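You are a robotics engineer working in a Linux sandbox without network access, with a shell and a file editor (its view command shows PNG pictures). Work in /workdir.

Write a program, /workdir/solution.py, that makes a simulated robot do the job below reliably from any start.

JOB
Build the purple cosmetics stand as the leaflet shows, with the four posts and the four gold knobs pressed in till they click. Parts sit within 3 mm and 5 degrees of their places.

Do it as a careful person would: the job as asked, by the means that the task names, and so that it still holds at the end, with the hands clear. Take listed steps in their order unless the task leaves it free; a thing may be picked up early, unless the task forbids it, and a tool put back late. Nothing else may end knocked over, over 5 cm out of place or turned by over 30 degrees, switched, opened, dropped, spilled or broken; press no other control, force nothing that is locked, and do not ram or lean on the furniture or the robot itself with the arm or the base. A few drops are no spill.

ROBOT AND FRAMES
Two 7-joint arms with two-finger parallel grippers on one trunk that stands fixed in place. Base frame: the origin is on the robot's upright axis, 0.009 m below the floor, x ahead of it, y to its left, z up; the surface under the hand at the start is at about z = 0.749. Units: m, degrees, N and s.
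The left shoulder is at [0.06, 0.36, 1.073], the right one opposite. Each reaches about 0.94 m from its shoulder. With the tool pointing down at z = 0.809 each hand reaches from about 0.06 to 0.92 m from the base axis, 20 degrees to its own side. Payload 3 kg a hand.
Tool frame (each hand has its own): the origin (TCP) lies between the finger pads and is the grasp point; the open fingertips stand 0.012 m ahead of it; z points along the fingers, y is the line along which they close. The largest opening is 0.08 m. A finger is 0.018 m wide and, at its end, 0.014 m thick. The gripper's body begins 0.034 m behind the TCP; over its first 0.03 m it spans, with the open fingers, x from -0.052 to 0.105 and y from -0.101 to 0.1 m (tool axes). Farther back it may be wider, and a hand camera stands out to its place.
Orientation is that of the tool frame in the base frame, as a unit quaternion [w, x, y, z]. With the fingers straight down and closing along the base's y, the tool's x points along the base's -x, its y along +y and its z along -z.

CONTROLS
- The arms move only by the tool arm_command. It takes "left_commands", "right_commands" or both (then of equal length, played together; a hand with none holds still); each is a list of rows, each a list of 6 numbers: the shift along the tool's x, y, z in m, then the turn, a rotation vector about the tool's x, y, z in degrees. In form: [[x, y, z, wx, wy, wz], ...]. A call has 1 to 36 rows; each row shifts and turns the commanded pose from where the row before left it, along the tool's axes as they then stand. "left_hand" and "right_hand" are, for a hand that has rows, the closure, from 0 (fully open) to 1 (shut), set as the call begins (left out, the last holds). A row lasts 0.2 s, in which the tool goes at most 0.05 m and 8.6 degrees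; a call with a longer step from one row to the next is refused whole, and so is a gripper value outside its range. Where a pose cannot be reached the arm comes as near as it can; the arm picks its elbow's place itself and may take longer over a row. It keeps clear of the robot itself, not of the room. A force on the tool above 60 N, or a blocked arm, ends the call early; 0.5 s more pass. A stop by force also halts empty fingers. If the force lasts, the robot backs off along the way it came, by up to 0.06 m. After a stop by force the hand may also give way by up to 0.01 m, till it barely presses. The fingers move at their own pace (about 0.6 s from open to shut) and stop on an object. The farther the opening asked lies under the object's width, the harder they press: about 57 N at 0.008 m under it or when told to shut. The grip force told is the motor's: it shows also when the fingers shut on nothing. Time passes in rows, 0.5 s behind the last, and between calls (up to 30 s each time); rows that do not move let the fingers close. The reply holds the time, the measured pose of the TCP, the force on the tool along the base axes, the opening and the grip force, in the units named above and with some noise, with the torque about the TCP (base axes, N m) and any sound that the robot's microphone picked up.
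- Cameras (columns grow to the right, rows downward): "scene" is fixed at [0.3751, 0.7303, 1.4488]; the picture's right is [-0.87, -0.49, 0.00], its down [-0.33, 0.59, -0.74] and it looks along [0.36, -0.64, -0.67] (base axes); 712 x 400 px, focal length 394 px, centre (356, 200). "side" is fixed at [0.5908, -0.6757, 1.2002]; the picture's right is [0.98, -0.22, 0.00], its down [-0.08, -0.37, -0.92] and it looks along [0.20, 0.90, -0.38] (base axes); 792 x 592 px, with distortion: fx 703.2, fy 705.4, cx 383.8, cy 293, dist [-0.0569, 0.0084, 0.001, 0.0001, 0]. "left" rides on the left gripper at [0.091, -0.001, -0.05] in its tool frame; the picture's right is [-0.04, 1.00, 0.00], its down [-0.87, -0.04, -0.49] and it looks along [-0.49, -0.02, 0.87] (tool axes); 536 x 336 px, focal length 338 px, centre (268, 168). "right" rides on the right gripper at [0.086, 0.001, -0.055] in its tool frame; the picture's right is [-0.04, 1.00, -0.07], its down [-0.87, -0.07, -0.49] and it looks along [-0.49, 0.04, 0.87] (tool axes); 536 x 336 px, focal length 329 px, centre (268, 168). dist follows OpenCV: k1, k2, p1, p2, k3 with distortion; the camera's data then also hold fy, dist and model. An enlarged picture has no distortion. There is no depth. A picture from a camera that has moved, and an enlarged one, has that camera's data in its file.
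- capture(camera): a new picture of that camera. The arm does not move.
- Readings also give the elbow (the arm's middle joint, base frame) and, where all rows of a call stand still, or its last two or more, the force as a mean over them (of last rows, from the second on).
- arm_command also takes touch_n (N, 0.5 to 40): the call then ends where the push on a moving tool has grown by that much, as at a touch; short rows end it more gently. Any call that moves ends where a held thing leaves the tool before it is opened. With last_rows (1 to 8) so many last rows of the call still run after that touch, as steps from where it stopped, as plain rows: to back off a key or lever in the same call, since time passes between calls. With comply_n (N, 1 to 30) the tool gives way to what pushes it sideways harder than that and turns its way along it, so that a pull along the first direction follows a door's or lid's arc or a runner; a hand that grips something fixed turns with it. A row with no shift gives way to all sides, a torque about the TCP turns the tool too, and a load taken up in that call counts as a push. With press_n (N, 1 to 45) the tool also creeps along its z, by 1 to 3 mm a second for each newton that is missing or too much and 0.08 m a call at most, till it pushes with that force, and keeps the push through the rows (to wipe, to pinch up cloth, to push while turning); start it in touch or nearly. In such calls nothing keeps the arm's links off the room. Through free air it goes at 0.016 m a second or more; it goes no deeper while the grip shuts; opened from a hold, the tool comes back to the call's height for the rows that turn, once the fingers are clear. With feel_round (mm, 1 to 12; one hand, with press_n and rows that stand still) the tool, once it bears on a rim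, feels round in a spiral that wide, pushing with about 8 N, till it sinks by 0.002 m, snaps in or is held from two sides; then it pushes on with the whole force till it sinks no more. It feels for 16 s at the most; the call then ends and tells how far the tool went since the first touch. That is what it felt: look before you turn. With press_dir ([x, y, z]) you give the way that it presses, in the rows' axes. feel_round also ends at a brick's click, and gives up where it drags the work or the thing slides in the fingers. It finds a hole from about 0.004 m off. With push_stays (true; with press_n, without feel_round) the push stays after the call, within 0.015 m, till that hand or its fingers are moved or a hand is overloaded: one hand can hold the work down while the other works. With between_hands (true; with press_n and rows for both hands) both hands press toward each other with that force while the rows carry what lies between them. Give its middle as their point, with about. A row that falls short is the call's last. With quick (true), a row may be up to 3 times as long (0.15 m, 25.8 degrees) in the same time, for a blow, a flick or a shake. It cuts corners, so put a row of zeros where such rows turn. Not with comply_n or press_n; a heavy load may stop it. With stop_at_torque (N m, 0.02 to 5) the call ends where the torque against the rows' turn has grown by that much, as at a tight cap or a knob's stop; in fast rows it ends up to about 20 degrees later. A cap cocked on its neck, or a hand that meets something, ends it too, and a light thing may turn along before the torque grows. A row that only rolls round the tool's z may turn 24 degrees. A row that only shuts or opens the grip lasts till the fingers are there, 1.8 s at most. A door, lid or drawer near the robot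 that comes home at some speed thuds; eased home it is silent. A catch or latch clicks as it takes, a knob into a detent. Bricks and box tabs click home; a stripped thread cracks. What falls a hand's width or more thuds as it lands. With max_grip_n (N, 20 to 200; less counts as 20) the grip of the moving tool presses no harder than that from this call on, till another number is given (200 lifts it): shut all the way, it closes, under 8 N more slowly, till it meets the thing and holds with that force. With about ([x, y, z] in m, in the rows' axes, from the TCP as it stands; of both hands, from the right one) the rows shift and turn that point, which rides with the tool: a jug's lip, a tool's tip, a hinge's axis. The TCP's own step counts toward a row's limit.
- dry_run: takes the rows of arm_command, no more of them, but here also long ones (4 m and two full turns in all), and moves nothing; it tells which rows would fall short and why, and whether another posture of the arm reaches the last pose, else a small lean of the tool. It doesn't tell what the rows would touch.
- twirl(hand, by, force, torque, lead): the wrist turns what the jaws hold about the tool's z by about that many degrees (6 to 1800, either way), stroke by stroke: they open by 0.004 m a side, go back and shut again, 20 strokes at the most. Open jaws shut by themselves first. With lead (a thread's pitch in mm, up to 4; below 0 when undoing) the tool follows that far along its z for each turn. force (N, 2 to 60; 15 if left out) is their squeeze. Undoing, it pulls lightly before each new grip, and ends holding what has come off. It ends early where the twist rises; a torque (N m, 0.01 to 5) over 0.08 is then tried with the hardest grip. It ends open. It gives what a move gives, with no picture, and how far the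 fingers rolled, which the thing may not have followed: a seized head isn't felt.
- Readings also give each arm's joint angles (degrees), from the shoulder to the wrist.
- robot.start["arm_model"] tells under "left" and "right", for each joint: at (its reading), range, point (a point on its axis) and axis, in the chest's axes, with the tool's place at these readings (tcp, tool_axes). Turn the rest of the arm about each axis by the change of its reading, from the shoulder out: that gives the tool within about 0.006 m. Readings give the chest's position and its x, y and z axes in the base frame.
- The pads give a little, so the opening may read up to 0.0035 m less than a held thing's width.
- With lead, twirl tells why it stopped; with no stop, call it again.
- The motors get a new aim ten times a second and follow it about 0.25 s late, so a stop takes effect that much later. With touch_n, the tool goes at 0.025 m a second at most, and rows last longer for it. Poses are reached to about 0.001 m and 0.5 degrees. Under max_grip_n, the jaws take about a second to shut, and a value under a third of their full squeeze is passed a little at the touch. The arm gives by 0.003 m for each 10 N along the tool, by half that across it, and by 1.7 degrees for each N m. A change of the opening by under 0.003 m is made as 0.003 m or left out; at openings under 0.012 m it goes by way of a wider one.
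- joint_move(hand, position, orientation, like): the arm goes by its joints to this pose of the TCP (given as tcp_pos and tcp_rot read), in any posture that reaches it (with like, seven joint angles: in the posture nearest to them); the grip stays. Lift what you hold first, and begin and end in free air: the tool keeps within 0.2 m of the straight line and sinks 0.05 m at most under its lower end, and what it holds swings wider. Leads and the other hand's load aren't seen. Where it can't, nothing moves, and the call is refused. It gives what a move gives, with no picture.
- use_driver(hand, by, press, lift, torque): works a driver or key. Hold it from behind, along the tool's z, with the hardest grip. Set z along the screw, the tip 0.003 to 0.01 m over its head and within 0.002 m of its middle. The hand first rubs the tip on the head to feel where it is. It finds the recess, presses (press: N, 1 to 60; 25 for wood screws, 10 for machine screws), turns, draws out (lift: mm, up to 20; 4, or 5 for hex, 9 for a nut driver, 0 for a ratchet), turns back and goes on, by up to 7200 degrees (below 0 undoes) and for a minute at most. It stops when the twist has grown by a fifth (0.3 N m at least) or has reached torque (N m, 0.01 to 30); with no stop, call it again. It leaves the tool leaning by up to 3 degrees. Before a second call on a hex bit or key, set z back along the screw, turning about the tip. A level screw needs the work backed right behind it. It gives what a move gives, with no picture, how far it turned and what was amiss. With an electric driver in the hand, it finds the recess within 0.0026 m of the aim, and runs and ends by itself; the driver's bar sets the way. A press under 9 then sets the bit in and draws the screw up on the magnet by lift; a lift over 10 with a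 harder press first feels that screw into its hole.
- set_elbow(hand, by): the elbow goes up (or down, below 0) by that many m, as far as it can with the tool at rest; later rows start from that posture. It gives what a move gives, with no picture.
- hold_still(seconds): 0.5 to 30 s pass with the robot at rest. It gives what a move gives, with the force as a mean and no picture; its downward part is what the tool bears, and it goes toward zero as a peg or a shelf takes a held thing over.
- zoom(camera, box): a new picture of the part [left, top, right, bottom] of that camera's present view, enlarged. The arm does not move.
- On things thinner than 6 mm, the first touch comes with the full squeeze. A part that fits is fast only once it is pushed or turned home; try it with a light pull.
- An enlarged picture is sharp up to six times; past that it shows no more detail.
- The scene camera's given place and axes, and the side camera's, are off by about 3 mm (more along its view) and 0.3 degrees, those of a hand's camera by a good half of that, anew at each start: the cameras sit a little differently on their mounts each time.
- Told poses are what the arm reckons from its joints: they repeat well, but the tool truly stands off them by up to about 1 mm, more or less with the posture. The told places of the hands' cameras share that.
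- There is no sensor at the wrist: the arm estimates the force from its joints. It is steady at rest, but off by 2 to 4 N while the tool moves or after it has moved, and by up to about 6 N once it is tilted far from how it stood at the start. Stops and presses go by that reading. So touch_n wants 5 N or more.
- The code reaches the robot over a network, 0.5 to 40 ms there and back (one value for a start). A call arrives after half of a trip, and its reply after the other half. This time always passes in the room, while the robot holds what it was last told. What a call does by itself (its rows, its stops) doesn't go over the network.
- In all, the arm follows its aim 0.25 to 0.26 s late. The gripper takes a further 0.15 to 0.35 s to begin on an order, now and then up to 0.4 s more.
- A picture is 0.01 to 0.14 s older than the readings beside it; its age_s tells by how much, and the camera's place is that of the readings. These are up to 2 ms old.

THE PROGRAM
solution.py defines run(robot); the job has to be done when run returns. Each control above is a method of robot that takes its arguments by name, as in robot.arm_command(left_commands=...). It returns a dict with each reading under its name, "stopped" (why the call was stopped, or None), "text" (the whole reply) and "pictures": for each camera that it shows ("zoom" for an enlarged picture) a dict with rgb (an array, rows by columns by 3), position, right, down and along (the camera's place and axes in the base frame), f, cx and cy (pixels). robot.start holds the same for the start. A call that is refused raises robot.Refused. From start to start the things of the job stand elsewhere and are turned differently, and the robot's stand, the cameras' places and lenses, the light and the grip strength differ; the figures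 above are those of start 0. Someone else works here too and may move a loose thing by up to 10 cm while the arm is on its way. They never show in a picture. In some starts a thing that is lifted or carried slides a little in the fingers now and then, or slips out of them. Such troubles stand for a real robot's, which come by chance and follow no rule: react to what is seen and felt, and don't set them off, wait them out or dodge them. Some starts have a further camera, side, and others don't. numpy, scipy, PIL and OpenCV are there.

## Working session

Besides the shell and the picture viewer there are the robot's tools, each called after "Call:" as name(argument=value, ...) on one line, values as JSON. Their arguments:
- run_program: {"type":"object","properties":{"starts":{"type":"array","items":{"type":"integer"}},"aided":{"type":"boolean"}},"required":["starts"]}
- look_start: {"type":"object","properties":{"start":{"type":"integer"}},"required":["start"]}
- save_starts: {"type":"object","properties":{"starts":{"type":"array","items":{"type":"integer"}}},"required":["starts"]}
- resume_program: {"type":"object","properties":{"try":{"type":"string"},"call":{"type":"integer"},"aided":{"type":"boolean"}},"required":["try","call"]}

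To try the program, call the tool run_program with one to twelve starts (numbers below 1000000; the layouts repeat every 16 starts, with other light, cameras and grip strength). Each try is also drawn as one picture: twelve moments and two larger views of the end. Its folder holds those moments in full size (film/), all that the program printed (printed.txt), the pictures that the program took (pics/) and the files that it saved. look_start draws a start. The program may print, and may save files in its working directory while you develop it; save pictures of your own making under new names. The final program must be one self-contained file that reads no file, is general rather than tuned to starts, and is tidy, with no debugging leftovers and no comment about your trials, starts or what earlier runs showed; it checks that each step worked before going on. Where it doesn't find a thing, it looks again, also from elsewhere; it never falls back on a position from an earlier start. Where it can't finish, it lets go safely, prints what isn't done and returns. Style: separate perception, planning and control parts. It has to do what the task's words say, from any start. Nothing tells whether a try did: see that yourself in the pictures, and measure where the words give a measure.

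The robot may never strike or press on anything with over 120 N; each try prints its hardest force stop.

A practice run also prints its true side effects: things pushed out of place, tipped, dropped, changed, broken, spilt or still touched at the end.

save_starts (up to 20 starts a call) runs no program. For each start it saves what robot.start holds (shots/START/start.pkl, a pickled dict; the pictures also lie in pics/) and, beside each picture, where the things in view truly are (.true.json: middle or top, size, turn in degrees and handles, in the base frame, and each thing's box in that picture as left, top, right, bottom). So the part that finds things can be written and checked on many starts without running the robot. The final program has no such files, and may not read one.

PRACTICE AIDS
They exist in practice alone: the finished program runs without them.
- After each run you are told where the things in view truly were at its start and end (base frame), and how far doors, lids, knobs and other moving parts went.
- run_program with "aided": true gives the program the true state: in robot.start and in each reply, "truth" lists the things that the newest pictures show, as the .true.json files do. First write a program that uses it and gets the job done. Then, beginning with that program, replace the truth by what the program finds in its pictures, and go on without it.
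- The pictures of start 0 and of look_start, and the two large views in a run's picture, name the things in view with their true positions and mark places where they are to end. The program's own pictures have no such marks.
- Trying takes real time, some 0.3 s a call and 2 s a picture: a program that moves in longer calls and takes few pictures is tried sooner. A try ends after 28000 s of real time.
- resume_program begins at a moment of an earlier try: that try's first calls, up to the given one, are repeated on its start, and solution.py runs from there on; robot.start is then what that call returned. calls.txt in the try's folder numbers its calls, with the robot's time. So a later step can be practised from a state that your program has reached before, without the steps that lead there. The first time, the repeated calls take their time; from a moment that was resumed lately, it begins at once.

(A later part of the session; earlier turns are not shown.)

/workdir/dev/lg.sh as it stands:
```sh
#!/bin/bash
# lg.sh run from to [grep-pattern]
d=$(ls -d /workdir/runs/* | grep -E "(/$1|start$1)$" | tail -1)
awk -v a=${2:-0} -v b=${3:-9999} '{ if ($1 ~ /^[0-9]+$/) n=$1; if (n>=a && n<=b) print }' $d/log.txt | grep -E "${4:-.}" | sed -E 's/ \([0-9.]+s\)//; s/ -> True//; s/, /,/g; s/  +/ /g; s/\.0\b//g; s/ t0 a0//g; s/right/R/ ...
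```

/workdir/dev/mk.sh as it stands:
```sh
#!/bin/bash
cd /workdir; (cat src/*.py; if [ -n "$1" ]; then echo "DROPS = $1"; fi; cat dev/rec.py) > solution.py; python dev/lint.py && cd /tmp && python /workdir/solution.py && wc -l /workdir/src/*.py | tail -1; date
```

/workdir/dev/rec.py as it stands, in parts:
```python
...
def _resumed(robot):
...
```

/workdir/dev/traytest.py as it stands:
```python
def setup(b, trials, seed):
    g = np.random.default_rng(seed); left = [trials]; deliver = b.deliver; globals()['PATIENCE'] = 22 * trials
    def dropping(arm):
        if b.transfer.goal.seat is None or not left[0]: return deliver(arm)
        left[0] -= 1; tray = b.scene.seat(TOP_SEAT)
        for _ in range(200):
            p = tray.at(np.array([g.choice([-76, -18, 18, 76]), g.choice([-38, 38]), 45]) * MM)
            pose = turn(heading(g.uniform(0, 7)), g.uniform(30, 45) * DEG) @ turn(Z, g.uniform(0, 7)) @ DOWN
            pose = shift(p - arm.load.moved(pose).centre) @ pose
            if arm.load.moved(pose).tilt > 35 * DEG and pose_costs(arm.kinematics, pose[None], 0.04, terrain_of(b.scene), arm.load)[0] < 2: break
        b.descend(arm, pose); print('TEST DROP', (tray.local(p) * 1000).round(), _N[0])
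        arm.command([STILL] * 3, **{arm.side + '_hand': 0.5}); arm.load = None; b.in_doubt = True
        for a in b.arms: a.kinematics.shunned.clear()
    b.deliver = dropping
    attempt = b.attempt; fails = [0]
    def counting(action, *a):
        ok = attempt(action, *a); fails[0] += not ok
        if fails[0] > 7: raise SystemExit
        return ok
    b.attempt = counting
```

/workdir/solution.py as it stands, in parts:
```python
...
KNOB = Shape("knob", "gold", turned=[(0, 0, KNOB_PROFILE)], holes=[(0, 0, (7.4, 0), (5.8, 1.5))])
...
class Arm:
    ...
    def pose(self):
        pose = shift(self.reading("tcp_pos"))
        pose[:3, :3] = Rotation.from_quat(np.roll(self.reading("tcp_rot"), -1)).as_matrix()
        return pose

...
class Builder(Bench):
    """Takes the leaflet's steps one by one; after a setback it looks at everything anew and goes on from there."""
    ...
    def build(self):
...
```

View /workdir/runs/050_start6411/film.png

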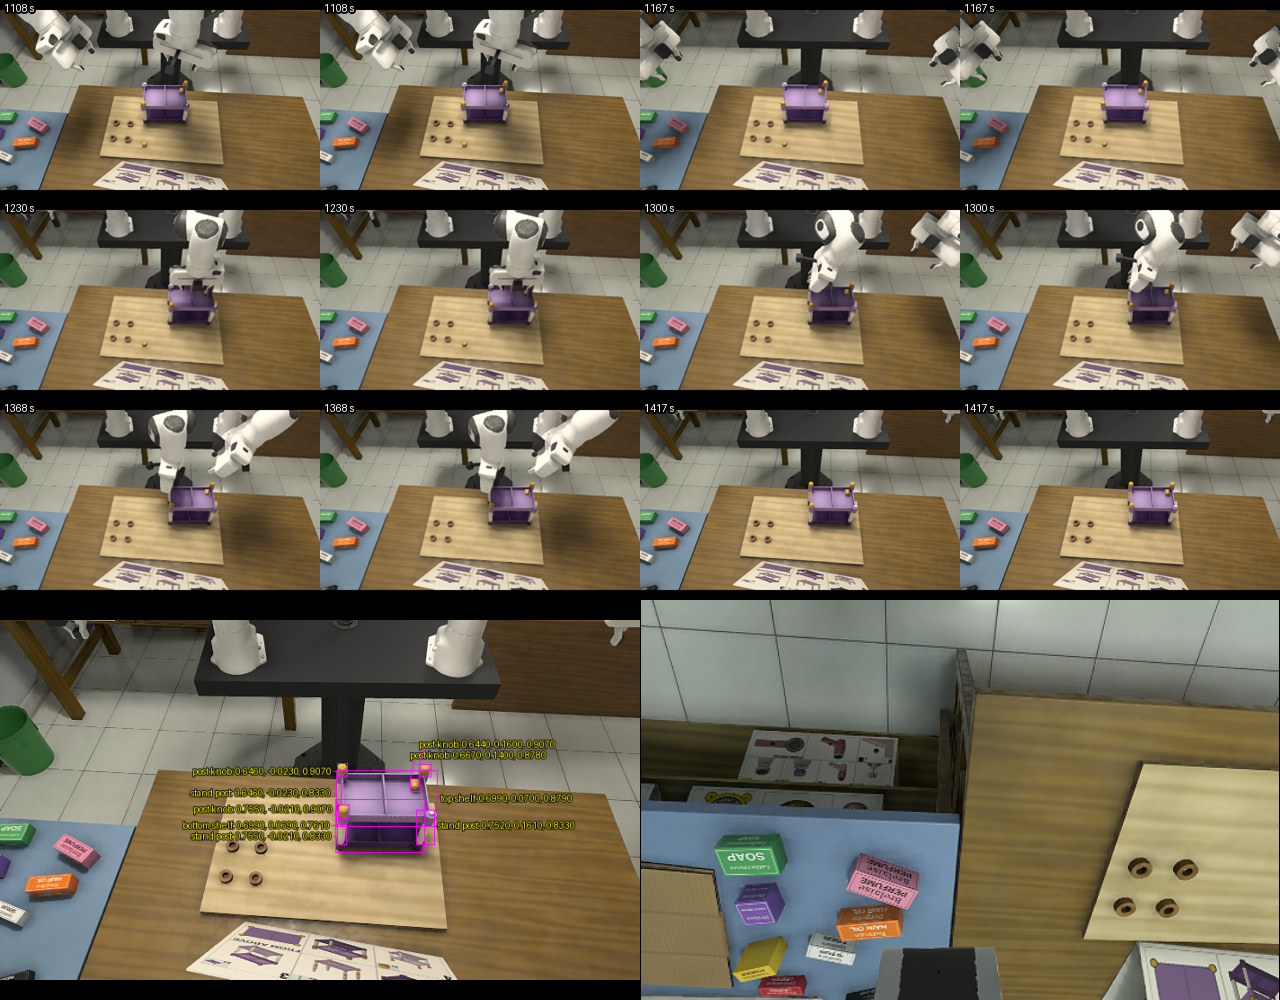

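```bash
cd /workdir; W=230 dev/lg.sh 045_start6411 380 620 'find_stand|insert|check_seat|refine|PRINT|heard|press_home|likely|plan_transfer|fetch' | head -90; grep -n "def find_stand" -A48 src/c_find.py
```

```text
 386 749.2 #78 refine Fit(q0.44 n[244,0,134,141] knob@[645.3,41.8,903.2] t0.3 a141.3) off [-0.1 -1.2 -3.1] scale 0.9639
 386 749.2 PRINT Setback: the knob does not look seated.
 397 777 #79 find_stand -> Scene(bottom shelf@[703.2,-48.3,761.3] t0 a-87.9 seated[0,1,2,3,4,5] home[0,1,2,3,4,5]
 397 777 #82 likely_knobs -> [708,-353,744] [891,-269,757] [667,26,876]
 403 797.7 #84 plan_transfer knob@[666.3,26.4,877.8] t89.7 a-11.7 -> None
 403 797.7 #86 plan_transfer knob@[666.3,26.4,877.8] t89.7 a-11.7 -> None
 403 797.7 #87 plan_transfer knob@[706.7,-353.4,744] -> Transfer(c0.32 R knob@[706.7,-353.4,744] hold[0,0,16] pitch0 op37 grasp P[706.7,-353.4,748.4] l0 y75 goal [646,40,894] seat 7)
 403 797.7 fetch Transfer(c0.32 R knob@[706.7,-353.4,744] hold[0,0,16] pitch0 op37 grasp P[706.7,-353.4,748.4] l0 y75 goal [646,40,894] seat 7)
 430 858.8 insert R P[644.7,41.8,911.7] l0.3 y77.3 7
 444 876.2 . arm_command R [0.6451,0.0429,0.9116] F [-0.64,-1.54,32.1] w 0.0198 62.6 {'heard': 'snap'}
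 447 880.3 check_seat R 7
 449 880.3 #94 refine Fit(q0.75 n[166,171] knob@[633.2,48.3,906.1] t0.2 a-71.4) off [ 0.5 -0.1 0. ] scale 0.9639
 449 880.3 #95 plan_transfer knob@[666.3,26.4,877.8] t89.7 a-11.7 -> None
 449 880.3 #97 plan_transfer knob@[666.3,26.4,877.8] t89.7 a-11.7 -> None
 449 880.3 #98 plan_transfer knob@[890.7,-268.8,757.5] -> Transfer(c1.03 R knob@[890.7,-268.8,757.5] hold[0,0,18] pitch30 op37 grasp P[890.7,-268.8,763.9] l30 y45 goal [740,55,894] seat 6)
 449 880.3 fetch Transfer(c1.03 R knob@[890.7,-268.8,757.5] hold[0,0,18] pitch30 op37 grasp P[890.7,-268.8,763.9] l30 y45 goal [740,55,894] seat 6)
 470 916.2 insert R P[740.6,54.9,913.9] l30.3 y85.4 6
 480 928.9 check_seat R 6
 482 928.9 #105 refine Fit(q0.69 n[172,172] knob@[740.7,55.5,907.5] t0.2 a-165.2) off [0.1 0.2 1.2] scale 0.9639
 482 928.9 press_home 6
 495 954 . arm_command L [0.7415,0.0547,0.9312] F [-1.74,1.81,26.61] w 0 44.5 {'heard': 'snap'}
 497 956.3 check_seat L 6
 500 962.8 #107 refine Fit(q0.71 n[190,165] knob@[740.9,55.4,905.4] t0.2 a87.8) off [ 0.5 -0.3 -0.6] scale 0.9639
 500 962.8 #108 plan_transfer knob@[666.3,26.4,877.8] t89.7 a-11.7 -> None
 500 962.8 #110 plan_transfer knob@[666.3,26.4,877.8] t89.7 a-11.7 -> None
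 503 969.2 PRINT Setback: the knob is not where it was.
 514 995.2 #113 find_stand -> Scene(bottom shelf@[693.1,-40.8,761.3] t0 a-86.5 seated[0,1,2,3,4,5,6,7] home[0,1,2,3,4,5,6,7]
 514 995.2 #116 likely_knobs -> [657,32,877] [355,-359,759] [721,13,762] [624,-16,866] [692,192,740]
 519 1014.2 #118 plan_transfer knob@[657.3,32.3,877.9] t89.5 a-11.8 -> None
 519 1014.2 #120 plan_transfer knob@[657.3,32.3,877.9] t89.5 a-11.8 -> None
 541 1074.8 #123 find_stand -> Scene(bottom shelf@[693.7,-40.7,761.3] t0 a-86.4 seated[0,1,2,3,4,5,6,7] home[0,1,2,3,4,5,6,7]
 541 1074.8 #126 likely_knobs -> [655,18,878] [569,-490,740] [391,-282,744] [365,-220,763] [706,38,741]
 550 1108.3 #129 plan_transfer knob@[655.1,19.7,877.8] t89.6 a-10.8 -> None
 550 1108.3 #131 plan_transfer knob@[655.1,19.7,877.8] t89.6 a-10.8 -> None
 550 1108.3 PRINT Setback: no hand can take a knob as it lies.
 560 1141.2 #133 find_stand -> Scene(bottom shelf@[693.2,-40.5,761.3] t0 a-86.4 seated[0,1,2,3,4,5,6,7] home[0,1,2,3,4,5,6,7]
 560 1141.2 #136 likely_knobs -> [655,20,878] [547,-436,752] [409,-379,760] [695,3,754] [769,-62,878]
 560 1141.2 #137 plan_transfer knob@[655.1,19.7,877.8] t89.6 a-10.8 -> None
 560 1141.2 #139 plan_transfer knob@[655.1,19.7,877.8] t89.6 a-10.8 -> None
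 560 1141.2 PRINT Setback: no hand can take a knob as it lies.
 567 1164.2 #141 find_stand -> Scene(bottom shelf@[693,-40.5,761.3] t0 a-86.4 seated[0,1,2,3,4,5,6,7] home[0,1,2,3,4,5,6,7]
 567 1164.2 #144 likely_knobs -> [656,19,877] [569,-439,752] [354,-353,760] [874,211,760] [781,-582,764]
 567 1164.2 #145 plan_transfer knob@[655.1,19.7,877.8] t89.6 a-10.8 -> None
 567 1164.2 #147 plan_transfer knob@[655.1,19.7,877.8] t89.6 a-10.8 -> None
 567 1164.2 PRINT Setback: no hand can take a knob as it lies.
 574 1184.9 #149 find_stand -> Scene(bottom shelf@[693,-40.6,761.3] t0 a-86.6 seated[0,1,2,3,4,5,6,7] home[0,1,2,3,4,5,6,7]
 574 1184.9 #152 likely_knobs -> [656,20,877]
 574 1184.9 #153 plan_transfer knob@[655.1,19.7,877.8] t89.6 a-10.8 -> None
 574 1184.9 #155 plan_transfer knob@[655.1,19.7,877.8] t89.6 a-10.8 -> None
 574 1184.9 PRINT Setback: no hand can take a knob as it lies.
 581 1207.3 #157 find_stand -> Scene(bottom shelf@[693.3,-40.8,761.3] t0 a-86.5 seated[0,1,2,3,4,5,6,7] home[0,1,2,3,4,5,6,7]
 581 1207.3 #160 likely_knobs -> [656,19,877] [408,-199,763]
 581 1207.3 #161 plan_transfer knob@[655.1,19.7,877.8] t89.6 a-10.8 -> None
 581 1207.3 #163 plan_transfer knob@[655.1,19.7,877.8] t89.6 a-10.8 -> None
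 581 1207.3 PRINT Setback: no hand can take a knob as it lies.
 588 1227.8 #165 find_stand -> Scene(bottom shelf@[693.2,-41,761.3] t0 a-86.6 seated[0,1,2,3,4,5,6,7] home[0,1,2,3,4,5,6,7]
 588 1227.8 #168 likely_knobs -> [655,19,877] [765,-23,872]
 588 1227.8 #169 plan_transfer knob@[655.1,19.7,877.8] t89.6 a-10.8 -> None
 588 1227.8 #171 plan_transfer knob@[655.1,19.7,877.8] t89.6 a-10.8 -> None
 588 1227.8 PRINT Setback: no hand can take a knob as it lies.
 595 1251 #173 find_stand -> Scene(bottom shelf@[693,-40.8,761.3] t0 a-86.4 seated[0,1,2,3,4,5,6,7] home[0,1,2,3,4,5,6,7]
 595 1251 #176 likely_knobs -> [656,19,877] [765,-24,872]
 595 1251 #177 plan_transfer knob@[655.1,19.7,877.8] t89.6 a-10.8 -> None
 595 1251 #179 plan_transfer knob@[655.1,19.7,877.8] t89.6 a-10.8 -> None
 595 1251 PRINT Setback: no hand can take a knob as it lies.
 602 1272.3 #181 find_stand -> Scene(bottom shelf@[692.8,-40.9,761.3] t0 a-86.7 seated[0,1,2,3,4,5,6,7] home[0,1,2,3,4,5,6,7]
 602 1272.3 #184 likely_knobs -> [655,19,877] [765,-25,873] [869,210,762] [837,100,763]
 602 1272.3 #185 plan_transfer knob@[655.1,19.7,877.8] t89.6 a-10.8 -> None
 602 1272.3 #187 plan_transfer knob@[655.1,19.7,877.8] t89.6 a-10.8 -> None
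 602 1272.3 PRINT Setback: no hand can take a knob as it lies.
 609 1295 #189 find_stand -> Scene(bottom shelf@[693,-40.8,761.3] t0 a-86.6 seated[0,1,2,3,4,5,6,7] home[0,1,2,3,4,5,6,7]
 609 1295 #192 likely_knobs -> [656,19,877] [407,-206,758] [774,-68,880] [764,-19,875]
 609 1295 #193 plan_transfer knob@[655.1,19.7,877.8] t89.6 a-10.8 -> None
 609 1295 #195 plan_transfer knob@[655.1,19.7,877.8] t89.6 a-10.8 -> None
 609 1295 PRINT Setback: no hand can take a knob as it lies.
 611 1311.7 PRINT Not done; still to be put on and pressed home: 1 x knob.
324:def find_stand(views, last, held):
325-    """The scene with only the shelves and what sits on its seats; None without the bottom shelf.
326-
327-    Of the last scene it keeps which parts are home, and follows the board and the leaflet. held: the shapes in hand.
328-    """
329-    fit = track(last.board, views, last.bodies(), freedom(height=1e-6, tilt=1e-6), reach=0.03)
330-    board, level = fit.body if fit.quality > 0.5 else last.board, top_of(last.board)
331-    storey = SEATS[TOP_SEAT][1] * board.scale
332-    wanted = [shape for shape in (BOTTOM, TOP) if shape not in held]
333-    shelves = find_shelves(views, [level + storey[2]], board.scale, 1) if len(last.home) >= TOP_SEAT else []
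334-    if shelves and TOP in wanted and shelves[0].tilt < 8 * DEG:
335-        under = levelled(replace(shelves[0], pose=shift([*shelves[0].centre[:2], level])
336-                                 @ turn(Z, bearing(shelves[0].pose[:3, 0]))), board)
337-        named = {BOTTOM: under, TOP: shelves[0]}
338-    else:
339-        shelves += find_shelves(views, [level], board.scale, len(wanted) - len(shelves))
340-        named = dict(zip(wanted, name_shelves(shelves, views) if len(shelves) == 2 else shelves))
341-    if BOTTOM in wanted and BOTTOM not in named:
342-        return None
343-    for shape, shelf in named.items():
344-        others = [other for other in named.values() if other is not shelf]
345-        fit = refine(Body(shape, shelf.pose, board.scale), views, freedom(), 0.005, others)
346-        named[shape] = levelled(fit.body, board)
347-    scene = Scene(board, find_leaflet(views, board, last.bodies(last.leaflet)) or last.leaflet, named.get(BOTTOM),
348-                  [named[TOP]] if TOP in named else [], set(last.home), set(last.home))
349-    if scene.bottom and last.bottom and scene.bottom.pose[:3, 0] @ last.bottom.pose[:3, 0] < 0:
350-        scene.bottom = replace(scene.bottom, pose=scene.bottom.pose @ turn(Z, np.pi))
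351-    for seat in scene.due() if scene.bottom else ():
352-        if is_taken(scene, seat, views):
353-            scene.seated.add(seat)
354-    if TOP_SEAT in scene.seated:
355-        scene.loose = []
356-    return scene
357-
358-
359-def is_taken(scene, seat, views):
360-    """Whether a part sits on the seat, pressed in or not."""
361-    if seat == TOP_SEAT:
362-        return any(norm(shelf.centre - scene.seat(seat).centre) < 0.003 for shelf in scene.loose)
363-    others = scene.bodies()
364-    part, _ = search(scene.seat(seat), views, np.arange(0, 0.014, 0.002)[:, None] * Z, 0.002, others)
365-    fit = refine(part, views, freedom(level=MM, tilt=2 * DEG), 0.003, others)
366-    return fit.quality > 0.4 and has_colour(fit.body, views, others)
```

```bash
cd /workdir; cat dev/rec.py
```

```text
# ---------------------------------------------------------------- development recorder
import pickle as _pk, time as _tm, traceback as _tb
np.set_printoptions(precision=4, suppress=True, linewidth=200)
_LOG = open('log.txt', 'w'); _EV = []; _DEPTH = [0]; _B = []; _N = [0]; _PIC = {}
DROPS = globals().get('DROPS', {})
def _say(*a):
    print('%4d %6.1f' % (_N[0], _B[0].link.readings['t'] if _B else 0), '  ' * _DEPTH[0], *a, file=_LOG, flush=True)
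def _desc(x):
    if isinstance(x, Fit): return 'Fit(q%.2f n%s %s)' % (x.quality, [len(e.local) for e in x.edges], _desc(x.body))
    if isinstance(x, Body): return '%s@%s t%.1f a%.1f' % (x.shape.name, (x.centre * 1000).round(1).tolist(), x.tilt / DEG, bearing(x.axis if x.shape.round else x.pose[:3, 0]) / DEG)
    if isinstance(x, Arm): return x.side
    if isinstance(x, Drag): return 'Drag(%s op%.0f %s by %s)' % (x.arm.side, x.opening * 1000, _desc(x.start), (x.move * 1000).round().tolist())
    if isinstance(x, Transfer): return 'Transfer(c%.2f %s %s hold%s pitch%.0f op%.0f grasp %s goal %s seat %s)' % (x.cost, x.arm.side, _desc(x.part), (origin(x.hold.pose) * 1000).round(1).tolist(), lean_of(x.hold.pose) / DEG, x.hold.opening * 1000, _desc(x.grasp), (origin(x.goal.pose) * 1000).round().tolist(), x.goal.seat)
    if isinstance(x, Scene): return 'Scene(%s seated%s home%s\n' % (_desc(x.bottom), sorted(x.seated), sorted(x.home)) + ''.join(' ' * 24 + _desc(b) + '\n' for b in x.loose) + ' ' * 24 + ')'
    if isinstance(x, np.ndarray) and x.shape == (4, 4): return 'P%s l%.1f y%.1f' % ((origin(x) * 1000).round(1).tolist(), lean_of(x) / DEG, bearing(-x[:3, 0]) / DEG)
    if isinstance(x, list) and x and isinstance(x[0], Body) and x[0].shape is not RINGS and len(x) < 9 and x[0].shape.round: return ' '.join(str((b.centre * 1000).round().astype(int).tolist()) for b in x)
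    if isinstance(x, (float, np.floating)): return '%.4f' % x
    if isinstance(x, (int, bool, str, np.bool_)) or x is None: return str(x)
    return ''
def _pack(x):
    if isinstance(x, View):
        if id(x.rgb) not in _PIC: _PIC[id(x.rgb)] = (len(_PIC), x.rgb); cv2.imwrite('v%03d.png' % (len(_PIC) - 1), x.rgb[..., ::-1])
        return ('View', x.source, _PIC[id(x.rgb)][0], x.pose, x.f, x.middle, _pack(x.screens), x.cast)
    if isinstance(x, Shape): return ('Shape', x.name, round(x.boxes[1, 1, 0] * 2000) if x.name in ('hand', 'fingers') else 0)
    if isinstance(x, Body): return ('Body', _pack(x.shape), x.pose, x.scale)
    if isinstance(x, Scene): return ('Scene', _pack(x.board), _pack(x.bottom), _pack(x.loose), set(x.seated), set(x.home), _pack(x.leaflet))
    if isinstance(x, Goal): return ('Goal', x.pose, x.cost, x.seat)
    if isinstance(x, Arm): return ('Arm', x.side, x.pose, x.opening, _pack(x.load), x.mount)
    if isinstance(x, (list, tuple)): return [_pack(y) for y in x]
    return x
def _wrap(owner, name, keep=False, enter=False):
    f = owner[name] if isinstance(owner, dict) else getattr(owner, name)
    def g(*a, **k):
        tag = name
        if keep: _EV.append((name, _pack(a), {n: _pack(v) for n, v in k.items()})); tag = '#%d %s' % (len(_EV) - 1, name)
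        args = ' '.join(filter(None, [_desc(x) for x in a if not isinstance(x, Scene)]))
        if enter: _say(tag, args)
        _DEPTH[0] += 1; t0 = _tm.process_time()
        try: r = f(*a, **k)
        finally: _DEPTH[0] -= 1
        if not enter: _say(tag, args, '->', _desc(r), '(%.1fs)' % (_tm.process_time() - t0))
        elif _desc(r) not in ('', 'None'): _say('  ->', _desc(r))
        return r
    owner.__setitem__(name, g) if isinstance(owner, dict) else setattr(owner, name, g)
for _n in 'find_stand standing_posts fallen_posts likely_knobs track fit_in_hand fit_closely fit_on_seat plan_transfer plan_relay plan_drag building_sites find_board find_leaflet'.split():
    if _n in globals(): _wrap(globals(), _n, keep=True)
for _n in 'survey inspect fetch deliver set_down line_up insert check_seat press_home prepare_site drag put_aside let_go stand_clear'.split():
    if hasattr(Builder, _n): _wrap(Builder, _n, enter=True)
_wrap(Builder, 'travel'); _wrap(Arm, 'lower'); _wrap(Arm, 'press', enter=True); _wrap(Arm, 'feel_for_hole')
_refine = refine
def refine(*a, **k):
    import sys
    if sys._getframe(1).f_code.co_name not in ('check_seat', 'get_bearings', 'calibrate'): return _refine(*a, **k)
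    _EV.append(('refine', _pack(a), {n: _pack(v) for n, v in k.items()})); r = _refine(*a, **k)
    _say('#%d refine' % (len(_EV) - 1), _desc(r), 'off', ((r.body.centre - a[0].centre) * 1000).round(1), 'scale %.4f' % r.body.scale); return r
_call = Link.call
def _logged(self, name, **k):
    _N[0] += 1
    r = _call(self, name, **k)
    side = k.get('hand') or ('left' if 'left_commands' in k else 'right')
    extra = {a: (b[:70] if isinstance(b, str) else b) for a, b in r.items() if b is not None and (a in ('stopped', 'heard') or 'reach' in a or 'went' in a or 'clear' in a)}
    caller = [f.name for f in _tb.extract_stack()]
    if extra or 'press' in caller or 'max_grip_n' in k or name in ('set_elbow', 'joint_move'):
        R = self.readings
        _say('.', name, side, R[side + '_tcp_pos'], 'F', r.get(side + '_mean force', R[side + '_wrist_force']), 'w', R[side + '_gripper_width'], R[side + '_grasp_force'], R[side + '_joint angles'] if name != 'arm_command' else '', extra or '')
    return r
Link.call = _logged
_travel = Builder.travel; _COUNT = Counter()
def _dropping(self, arm, goal, *a, **k):
    if arm.load and id(self.transfer) not in _COUNT:
        _COUNT[id(self.transfer)] = self.transfer; name = arm.load.shape.name; _COUNT[name] += 1
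        share = DROPS.get((name, _COUNT[name]))
        if share is not None:
            w = arm.kinematics.way(np.array([arm.pose, goal]))
            _travel(self, arm, tool_pose(w[0] + share * (w[1] - w[0]))); _say('TEST DROP')
            arm.command([STILL] * 3, **{arm.side + '_hand': 0.5}); arm.grip()
    return _travel(self, arm, goal, *a, **k)
Builder.travel = _dropping
_print = print
def print(*a, **k):
    _print(*a, **k)
    if 'file' not in k: _say('PRINT', *a)
def _resumed(robot):
    d = _pk.loads(RESUME); now = dict(robot.start); robot.start = {**d['start'], **now}
    b = Builder(robot)
    def un(x):
        if isinstance(x, tuple) and x[0] == 'Body': return Body(next(v for v in globals().values() if isinstance(v, Shape) and v.name == x[1][1]), x[2], x[3])
        return [un(y) for y in x] if isinstance(x, list) else x
    for arm, packed in zip(b.arms, d['arms']):
        R = b.link.readings; b.link.readings = d['start']
        chest = shift(R['chest position']); chest[:3, :3] = np.transpose(R['chest axes'])
        arm.kinematics = Kinematics(R['arm_model'][arm.side], chest, arm.pose); b.link.readings = R
        arm.mount_error = inverse(arm.told_mount) @ packed[5]; arm.cast = d['casts'][arm.side]
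    robot.start = d['start']
    p = [un(y) for y in d['scene'][1:]]; b.scene = Scene(p[0], p[5], *p[1:5]); b.in_doubt = False; b.site_ready = True
    b.link.clicks = len(b.scene.home - {TOP_SEAT}); b.clicked = set(b.scene.home); b.confirmed = [p for p in b.scene.loose if p.shape is KNOB]
    exec(d['code'], globals(), {'b': b})
    return b
def run(robot):
    try:
        _B.append(_resumed(robot) if 'RESUME' in globals() else Builder(robot)); _B[0].build()
    finally:
        _pk.dump(dict(events=_EV, start={k: v for k, v in robot.start.items() if k != 'pictures'}), open('events.pkl', 'wb'))
        _say('cpu', _tm.process_time())
```

```bash
cd /workdir; dev/mk.sh
```

```text
  2422 total
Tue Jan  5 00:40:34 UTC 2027
```

Call:
run_program(starts=[8012,8013,8014,8015,8000,8001,8002,8003,8004,8005,8006,8007])

```text
start 8012: the program ran to its end; ended at 720 s after 400 calls; force stops 0; side effects: none; picture: runs/051_start8012/film.png
truly, at the start (base frame, m): bottom shelf middle [0.681, -0.156, 0.779], turned -106.0 degrees; top shelf middle [0.749, 0.047, 0.779], turned -4.0 degrees; stand post middle [0.715, -0.365, 0.839], turned -140.0 degrees; stand post middle [0.796, -0.348, 0.839], turned -83.0 degrees; stand post middle [0.706, -0.409, 0.839], turned 83.0 degrees; stand post middle [0.8, -0.4, 0.839], turned 36.0 degrees; post knob middle [0.563, -0.269, 0.775], turned 41.0 degrees; post knob middle [0.843, -0.446, 0.775], turned -111.0 degrees; post knob middle [0.619, -0.375, 0.775], turned -65.0 degrees; post knob middle [0.528, -0.473, 0.761], turned 133.0 degrees; stand board middle [0.733, -0.175, 0.762], turned -97.0 degrees; stand leaflet middle [0.997, -0.206, 0.881], turned -97.0 degrees
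truly, at the end (base frame, m): bottom shelf middle [0.685, -0.156, 0.779], turned -106.0 degrees; top shelf middle [0.685, -0.156, 0.905], turned 74.0 degrees; stand post middle [0.713, -0.264, 0.855], turned -135.0 degrees; stand post middle [0.767, -0.079, 0.855], turned -80.0 degrees; stand post middle [0.656, -0.047, 0.855], turned 120.0 degrees; stand post middle [0.603, -0.233, 0.855], turned 47.0 degrees; post knob middle [0.656, -0.047, 0.933], turned -28.0 degrees; post knob middle [0.713, -0.264, 0.933], turned -74.0 degrees; post knob middle [0.767, -0.079, 0.933], turned -118.0 degrees; post knob middle [0.603, -0.233, 0.933], turned 162.0 degrees; perfume box middle [0.671, -0.746, 0.768], turned -144.0 degrees
The stand is built.

start 8013: the program ran to its end; ended at 793 s after 430 calls; force stops 0; side effects: none; picture: runs/051_start8013/film.png
truly, at the start (base frame, m): bottom shelf middle [0.744, -0.098, 0.771], turned -29.0 degrees; top shelf middle [0.737, 0.168, 0.771], turned -136.0 degrees; stand post middle [0.734, -0.251, 0.831], turned -8.0 degrees; stand post middle [0.835, -0.26, 0.831], turned -114.0 degrees; stand post middle [0.754, -0.307, 0.831], turned 52.0 degrees; stand post middle [0.836, -0.305, 0.831], turned -108.0 degrees; post knob middle [0.624, -0.383, 0.753], turned 133.0 degrees; post knob middle [0.708, -0.377, 0.753], turned -172.0 degrees; post knob middle [0.647, -0.29, 0.767], turned 174.0 degrees; post knob middle [0.584, -0.149, 0.767], turned 28.0 degrees
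truly, at the end (base frame, m): bottom shelf middle [0.742, -0.097, 0.771], turned -28.0 degrees; top shelf middle [0.742, -0.097, 0.896], turned -28.0 degrees; stand post middle [0.63, -0.102, 0.847], turned 11.0 degrees; stand post middle [0.854, -0.093, 0.847], turned -149.0 degrees; stand post middle [0.684, -0.001, 0.847], turned 76.0 degrees; stand post middle [0.8, -0.194, 0.847], turned -99.0 degrees; post knob middle [0.8, -0.194, 0.925], turned 138.0 degrees; post knob middle [0.854, -0.093, 0.925], turned 123.0 degrees; post knob middle [0.684, -0.001, 0.925], turned 131.0 degrees; post knob middle [0.63, -0.102, 0.925], turned -60.0 degrees
Setback: the knob slipped out of the right hand.
The stand is built.

start 8014: the program ran to its end; ended at 737 s after 422 calls; force stops 0; side effects: none; picture: runs/051_start8014/film.png
truly, at the start (base frame, m): bottom shelf middle [0.685, -0.033, 0.776], turned -175.0 degrees; top shelf middle [0.654, 0.169, 0.776], turned -48.0 degrees; stand post middle [0.753, -0.262, 0.834], turned 21.0 degrees; stand post middle [0.827, -0.224, 0.834], turned 131.0 degrees; stand post middle [0.729, -0.329, 0.834], turned 76.0 degrees; stand post middle [0.795, -0.308, 0.834], turned 20.0 degrees; post knob middle [0.71, -0.399, 0.758], turned -174.0 degrees; post knob middle [0.664, -0.392, 0.758], turned 34.0 degrees; post knob middle [0.574, -0.316, 0.772], turned -111.0 degrees; post knob middle [0.607, -0.21, 0.772], turned 108.0 degrees; stand board middle [0.763, -0.081, 0.759], turned -96.0 degrees
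truly, at the end (base frame, m): bottom shelf middle [0.717, -0.092, 0.776], turned 115.0 degrees; top shelf middle [0.717, -0.092, 0.898], turned -65.0 degrees; stand post middle [0.705, -0.201, 0.85], turned 29.0 degrees; stand post middle [0.807, -0.154, 0.85], turned 140.0 degrees; stand post middle [0.627, -0.03, 0.85], turned 111.0 degrees; stand post middle [0.729, 0.016, 0.85], turned 44.0 degrees; post knob middle [0.807, -0.154, 0.926], turned 151.0 degrees; post knob middle [0.705, -0.201, 0.926], turned 67.0 degrees; post knob middle [0.627, -0.03, 0.926], turned -65.0 degrees; post knob middle [0.729, 0.016, 0.926], turned 42.0 degrees; perfume box middle [0.695, -0.664, 0.764], turned -101.0 degrees
The stand is built.

start 8015: the program ran to its end; ended at 886 s after 466 calls; force stops 0; side effects: none; picture: runs/051_start8015/film.png
truly, at the start (base frame, m): bottom shelf middle [0.629, -0.061, 0.769], turned 97.0 degrees; top shelf middle [0.73, 0.177, 0.769], turned -167.0 degrees; stand post middle [0.709, -0.277, 0.826], turned -135.0 degrees; stand post middle [0.791, -0.241, 0.826], turned 160.0 degrees; stand post middle [0.67, -0.308, 0.826], turned -22.0 degrees; stand post middle [0.772, -0.307, 0.826], turned 147.0 degrees; post knob middle [0.607, -0.436, 0.751], turned 51.0 degrees; post knob middle [0.633, -0.34, 0.765], turned -89.0 degrees; post knob middle [0.748, -0.128, 0.765], turned -174.0 degrees; post knob middle [0.778, -0.45, 0.751], turned -6.0 degrees; stand board middle [0.74, -0.099, 0.752], turned -102.0 degrees
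truly, at the end (base frame, m): bottom shelf middle [0.659, -0.07, 0.769], turned 77.0 degrees; top shelf middle [0.658, -0.07, 0.889], turned -103.0 degrees; stand post middle [0.626, 0.032, 0.842], turned -114.0 degrees; stand post middle [0.733, 0.008, 0.842], turned 151.0 degrees; stand post middle [0.691, -0.172, 0.842], turned -16.0 degrees; stand post middle [0.584, -0.147, 0.842], turned -144.0 degrees; post knob middle [0.691, -0.172, 0.916], turned 91.0 degrees; post knob middle [0.584, -0.147, 0.916], turned -64.0 degrees; post knob middle [0.733, 0.008, 0.916], turned 91.0 degrees; post knob middle [0.626, 0.032, 0.916], turned 36.0 degrees; perfume box middle [0.657, -0.74, 0.759], turned -73.0 degrees
Setback: the post slipped out of the right hand.
The stand is built.

start 8000: the program ran to its end; ended at 1063 s after 522 calls; force stops 0; side effects: none; picture: runs/051_start8000/film.png
truly, at the start (base frame, m): bottom shelf middle [0.747, 0.085, 0.778], turned 98.0 degrees; top shelf middle [0.662, 0.362, 0.776], turned 146.0 degrees; stand post middle [0.767, -0.038, 0.833], turned 163.0 degrees; stand post middle [0.843, -0.051, 0.833], turned 30.0 degrees; stand post middle [0.784, -0.105, 0.833], turned -14.0 degrees; stand post middle [0.856, -0.091, 0.833], turned 120.0 degrees; post knob middle [0.775, -0.161, 0.774], turned 152.0 degrees; post knob middle [0.898, -0.19, 0.76], turned -170.0 degrees; post knob middle [0.604, 0.097, 0.774], turned -69.0 degrees; post knob middle [0.663, -0.014, 0.774], turned 154.0 degrees; stand board middle [0.748, 0.092, 0.761], turned -83.0 degrees
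truly, at the end (base frame, m): bottom shelf middle [0.671, 0.087, 0.778], turned 97.0 degrees; top shelf middle [0.671, 0.087, 0.895], turned -83.0 degrees; stand post middle [0.606, 0.17, 0.849], turned -171.0 degrees; stand post middle [0.713, 0.184, 0.849], turned 27.0 degrees; stand post middle [0.629, -0.009, 0.849], turned -5.0 degrees; stand post middle [0.735, 0.005, 0.849], turned 153.0 degrees; post knob middle [0.735, 0.005, 0.922], turned 137.0 degrees; post knob middle [0.712, 0.184, 0.922], turned 130.0 degrees; post knob middle [0.629, -0.009, 0.922], turned -61.0 degrees; post knob middle [0.606, 0.17, 0.922], turned -147.0 degrees
The stand is built.

start 8001: the program ran to its end; ended at 944 s after 499 calls; force stops 0; side effects: none; picture: runs/051_start8001/film.png
truly, at the start (base frame, m): bottom shelf middle [0.727, 0.003, 0.781], turned 174.0 degrees; top shelf middle [0.737, 0.257, 0.781], turned -153.0 degrees; stand post middle [0.787, -0.109, 0.84], turned -15.0 degrees; stand post middle [0.83, -0.108, 0.84], turned 179.0 degrees; stand post middle [0.791, -0.18, 0.84], turned -59.0 degrees; stand post middle [0.861, -0.192, 0.84], turned -56.0 degrees; post knob middle [0.603, 0.113, 0.777], turned 137.0 degrees; post knob middle [0.942, -0.294, 0.761], turned -108.0 degrees; post knob middle [0.783, -0.286, 0.762], turned -31.0 degrees; post knob middle [0.625, -0.213, 0.777], turned -77.0 degrees; stand board middle [0.756, 0.034, 0.763], turned -84.0 degrees
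truly, at the end (base frame, m): bottom shelf middle [0.728, 0.004, 0.781], turned 174.0 degrees; top shelf middle [0.728, 0.004, 0.906], turned 174.0 degrees; stand post middle [0.638, 0.071, 0.857], turned 27.0 degrees; stand post middle [0.818, -0.064, 0.857], turned -173.0 degrees; stand post middle [0.626, -0.043, 0.857], turned -47.0 degrees; stand post middle [0.83, 0.051, 0.857], turned -88.0 degrees; post knob middle [0.626, -0.043, 0.935], turned 146.0 degrees; post knob middle [0.818, -0.064, 0.935], turned 88.0 degrees; post knob middle [0.83, 0.051, 0.935], turned 38.0 degrees; post knob middle [0.638, 0.071, 0.935], turned -129.0 degrees
The stand is built.

start 8002: the program ran to its end; ended at 855 s after 445 calls; force stops 0; side effects: none; picture: runs/051_start8002/film.png
truly, at the start (base frame, m): bottom shelf middle [0.76, -0.05, 0.765], turned -8.0 degrees; top shelf middle [0.757, 0.195, 0.765], turned 51.0 degrees; stand post middle [0.757, -0.203, 0.82], turned 166.0 degrees; stand post middle [0.809, -0.189, 0.82], turned -76.0 degrees; stand post middle [0.731, -0.276, 0.82], turned 26.0 degrees; stand post middle [0.82, -0.245, 0.82], turned 165.0 degrees; post knob middle [0.624, -0.165, 0.762], turned 52.0 degrees; post knob middle [0.621, -0.218, 0.762], turned 42.0 degrees; post knob middle [0.6, -0.019, 0.749], turned 93.0 degrees; post knob middle [0.63, -0.318, 0.749], turned -35.0 degrees; stand board middle [0.765, -0.053, 0.75], turned -93.0 degrees
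truly, at the end (base frame, m): bottom shelf middle [0.761, -0.048, 0.765], turned -8.0 degrees; top shelf middle [0.761, -0.048, 0.88], turned 172.0 degrees; stand post middle [0.666, -0.088, 0.835], turned 172.0 degrees; stand post middle [0.841, -0.112, 0.835], turned -114.0 degrees; stand post middle [0.681, 0.016, 0.835], turned 47.0 degrees; stand post middle [0.856, -0.008, 0.835], turned 130.0 degrees; post knob middle [0.841, -0.112, 0.907], turned -31.0 degrees; post knob middle [0.666, -0.088, 0.907], turned 27.0 degrees; post knob middle [0.856, -0.008, 0.907], turned 113.0 degrees; post knob middle [0.681, 0.016, 0.907], turned -43.0 degrees
Setback: the top shelf slipped out of the left hand.
The stand is built.

start 8003: the program ran to its end; ended at 1221 s after 609 calls; force stops 0; side effects: none; picture: runs/051_start8003/film.png
truly, at the start (base frame, m): bottom shelf middle [0.625, 0.167, 0.771], turned 23.0 degrees; top shelf middle [0.722, 0.376, 0.771], turned -177.0 degrees; stand post middle [0.723, -0.046, 0.831], turned 177.0 degrees; stand post middle [0.819, -0.059, 0.831], turned -32.0 degrees; stand post middle [0.757, -0.115, 0.831], turned 63.0 degrees; stand post middle [0.824, -0.09, 0.831], turned -61.0 degrees; post knob middle [0.588, 0.038, 0.767], turned 98.0 degrees; post knob middle [0.845, -0.244, 0.753], turned -137.0 degrees; post knob middle [0.662, 0.016, 0.767], turned -91.0 degrees; post knob middle [0.689, -0.259, 0.753], turned -152.0 degrees; stand board middle [0.735, 0.12, 0.754], turned -84.0 degrees
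truly, at the end (base frame, m): bottom shelf middle [0.655, 0.096, 0.771], turned -79.0 degrees; top shelf middle [0.655, 0.096, 0.897], turned -79.0 degrees; stand post middle [0.617, -0.01, 0.847], turned -174.0 degrees; stand post middle [0.693, 0.202, 0.847], turned -30.0 degrees; stand post middle [0.58, 0.18, 0.847], turned 83.0 degrees; stand post middle [0.73, 0.012, 0.847], turned -45.0 degrees; post knob middle [0.617, -0.01, 0.926], turned 49.0 degrees; post knob middle [0.693, 0.202, 0.926], turned -82.0 degrees; post knob middle [0.73, 0.012, 0.926], turned -110.0 degrees; post knob middle [0.58, 0.18, 0.926], turned -111.0 degrees
The stand is built.

start 8004: the program ran to its end; ended at 947 s after 513 calls; force stops 0; side effects: none; picture: runs/051_start8004/film.png
truly, at the start (base frame, m): bottom shelf middle [0.631, 0.05, 0.776], turned -160.0 degrees; top shelf middle [0.706, 0.328, 0.776], turned 98.0 degrees; stand post middle [0.735, -0.073, 0.831], turned 63.0 degrees; stand post middle [0.831, -0.07, 0.831], turned 91.0 degrees; stand post middle [0.743, -0.131, 0.831], turned 139.0 degrees; stand post middle [0.822, -0.157, 0.831], turned -78.0 degrees; post knob middle [0.553, 0.18, 0.758], turned -87.0 degrees; post knob middle [0.674, -0.235, 0.759], turned -33.0 degrees; post knob middle [0.871, -0.255, 0.759], turned -111.0 degrees; post knob middle [0.641, -0.17, 0.772], turned -163.0 degrees; stand board middle [0.743, 0.074, 0.76], turned -85.0 degrees
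truly, at the end (base frame, m): bottom shelf middle [0.684, 0.05, 0.776], turned 110.0 degrees; top shelf middle [0.684, 0.051, 0.891], turned -70.0 degrees; stand post middle [0.604, 0.116, 0.846], turned 113.0 degrees; stand post middle [0.703, 0.152, 0.846], turned 131.0 degrees; stand post middle [0.664, -0.051, 0.846], turned 151.0 degrees; stand post middle [0.763, -0.015, 0.846], turned -57.0 degrees; post knob middle [0.763, -0.015, 0.918], turned -155.0 degrees; post knob middle [0.664, -0.051, 0.918], turned -22.0 degrees; post knob middle [0.703, 0.152, 0.918], turned -76.0 degrees; post knob middle [0.604, 0.116, 0.918], turned -165.0 degrees
Setback: the right hand did not get hold of the knob.
The stand is built.

start 8005: the program ran to its end; ended at 679 s after 376 calls; force stops 0; side effects: none; picture: runs/051_start8005/film.png
truly, at the start (base frame, m): bottom shelf middle [0.748, -0.117, 0.776], turned 83.0 degrees; top shelf middle [0.789, 0.087, 0.776], turned -179.0 degrees; stand post middle [0.752, -0.263, 0.836], turned 80.0 degrees; stand post middle [0.809, -0.285, 0.836], turned -77.0 degrees; stand post middle [0.739, -0.357, 0.836], turned 9.0 degrees; stand post middle [0.824, -0.366, 0.836], turned -34.0 degrees; post knob middle [0.661, -0.268, 0.772], turned 49.0 degrees; post knob middle [0.784, -0.372, 0.772], turned 135.0 degrees; post knob middle [0.703, -0.291, 0.772], turned -45.0 degrees; post knob middle [0.595, -0.3, 0.772], turned -165.0 degrees; stand board middle [0.769, -0.099, 0.759], turned -96.0 degrees
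truly, at the end (base frame, m): bottom shelf middle [0.75, -0.114, 0.776], turned 84.0 degrees; top shelf middle [0.75, -0.114, 0.902], turned -96.0 degrees; stand post middle [0.704, -0.011, 0.853], turned 133.0 degrees; stand post middle [0.797, -0.217, 0.853], turned -74.0 degrees; stand post middle [0.682, -0.204, 0.853], turned 28.0 degrees; stand post middle [0.819, -0.024, 0.853], turned -55.0 degrees; post knob middle [0.797, -0.217, 0.932], turned -2.0 degrees; post knob middle [0.819, -0.024, 0.932], turned 84.0 degrees; post knob middle [0.704, -0.011, 0.932], turned -21.0 degrees; post knob middle [0.682, -0.204, 0.932], turned -143.0 degrees
The stand is built.

start 8006: the program ran to its end; ended at 811 s after 454 calls; force stops 0; side effects: none; picture: runs/051_start8006/film.png
truly, at the start (base frame, m): bottom shelf middle [0.779, -0.005, 0.765], turned -92.0 degrees; top shelf middle [0.756, 0.225, 0.765], turned 20.0 degrees; stand post middle [0.771, -0.189, 0.825], turned -22.0 degrees; stand post middle [0.86, -0.206, 0.825], turned 152.0 degrees; stand post middle [0.761, -0.239, 0.825], turned -146.0 degrees; stand post middle [0.831, -0.25, 0.825], turned -59.0 degrees; post knob middle [0.678, -0.255, 0.761], turned 114.0 degrees; post knob middle [0.614, -0.12, 0.761], turned 75.0 degrees; post knob middle [0.598, -0.007, 0.761], turned 114.0 degrees; post knob middle [0.624, -0.305, 0.761], turned -62.0 degrees; stand board middle [0.764, -0.024, 0.748], turned -88.0 degrees
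truly, at the end (base frame, m): bottom shelf middle [0.722, -0.025, 0.765], turned -62.0 degrees; top shelf middle [0.723, -0.025, 0.891], turned -62.0 degrees; stand post middle [0.717, -0.137, 0.841], turned -13.0 degrees; stand post middle [0.819, -0.083, 0.841], turned -163.0 degrees; stand post middle [0.626, 0.034, 0.841], turned -116.0 degrees; stand post middle [0.728, 0.088, 0.841], turned -53.0 degrees; post knob middle [0.728, 0.088, 0.92], turned 46.0 degrees; post knob middle [0.717, -0.137, 0.92], turned 103.0 degrees; post knob middle [0.819, -0.083, 0.92], turned -172.0 degrees; post knob middle [0.626, 0.034, 0.92], turned -94.0 degrees
The stand is built.

start 8007: the program ran to its end; ended at 775 s after 454 calls; force stops 0; side effects: none; picture: runs/051_start8007/film.png
truly, at the start (base frame, m): bottom shelf middle [0.707, -0.26, 0.771], turned -30.0 degrees; top shelf middle [0.792, -0.035, 0.771], turned 146.0 degrees; stand post middle [0.669, -0.411, 0.829], turned 144.0 degrees; stand post middle [0.742, -0.388, 0.829], turned -13.0 degrees; stand post middle [0.667, -0.452, 0.829], turned 175.0 degrees; stand post middle [0.726, -0.459, 0.829], turned 116.0 degrees; post knob middle [0.577, -0.166, 0.767], turned -112.0 degrees; post knob middle [0.554, -0.538, 0.753], turned -12.0 degrees; post knob middle [0.663, -0.58, 0.753], turned 180.0 degrees; post knob middle [0.627, -0.482, 0.767], turned 27.0 degrees; stand board middle [0.72, -0.228, 0.754], turned -103.0 degrees
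truly, at the end (base frame, m): bottom shelf middle [0.709, -0.261, 0.771], turned -30.0 degrees; top shelf middle [0.709, -0.261, 0.894], turned 150.0 degrees; stand post middle [0.762, -0.357, 0.846], turned 138.0 degrees; stand post middle [0.599, -0.262, 0.846], turned 26.0 degrees; stand post middle [0.655, -0.165, 0.846], turned -161.0 degrees; stand post middle [0.818, -0.259, 0.846], turned 131.0 degrees; post knob middle [0.655, -0.165, 0.922], turned -174.0 degrees; post knob middle [0.762, -0.357, 0.922], turned 34.0 degrees; post knob middle [0.818, -0.259, 0.922], turned -151.0 degrees; post knob middle [0.599, -0.262, 0.922], turned 51.0 degrees
The stand is built.
```

```bash
cd /workdir/dev; python - <<'E'
s=open('rec.py').read()
s=s.replace("_B.append(_resumed(robot) if 'RESUME' in globals() else Builder(robot)); _B[0].build()","_B.append(_resumed(robot) if 'RESUME' in globals() else Builder(robot)); exec(globals().get('EXTRA', ''), globals(), {'b': _B[0]}); _B[0].build()")
open('rec.py','w').write(s)
s=open('traytest.py').read()
s=s.replace("if b.transfer.goal.seat is None or not left[0]","if b.transfer.goal.seat is None or arm.load.shape is not KNOB or not left[0]")
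s=s.replace("g = np.random.default_rng(seed)","g = np.random.default_rng(seed + int(b.arms[0].pose[0, 3] * 1e4))")
open('traytest.py','w').write(s)
E
cd ..; dev/mk.sh; python - <<'E'
open('/workdir/solution.py','a').write('EXTRA = %r\n'%(open('/workdir/dev/traytest.py').read()+'\nsetup(b,3,1)\n'))
E
tail -c 300 solution.py
```

```text
  2422 total
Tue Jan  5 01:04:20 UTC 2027
r a in b.arms: a.kinematics.shunned.clear()\n    b.deliver = dropping\n    attempt = b.attempt; fails = [0]\n    def counting(action, *a):\n        ok = attempt(action, *a); fails[0] += not ok\n        if fails[0] > 7: raise SystemExit\n        return ok\n    b.attempt = counting\n\nsetup(b,3,1)\n"
```

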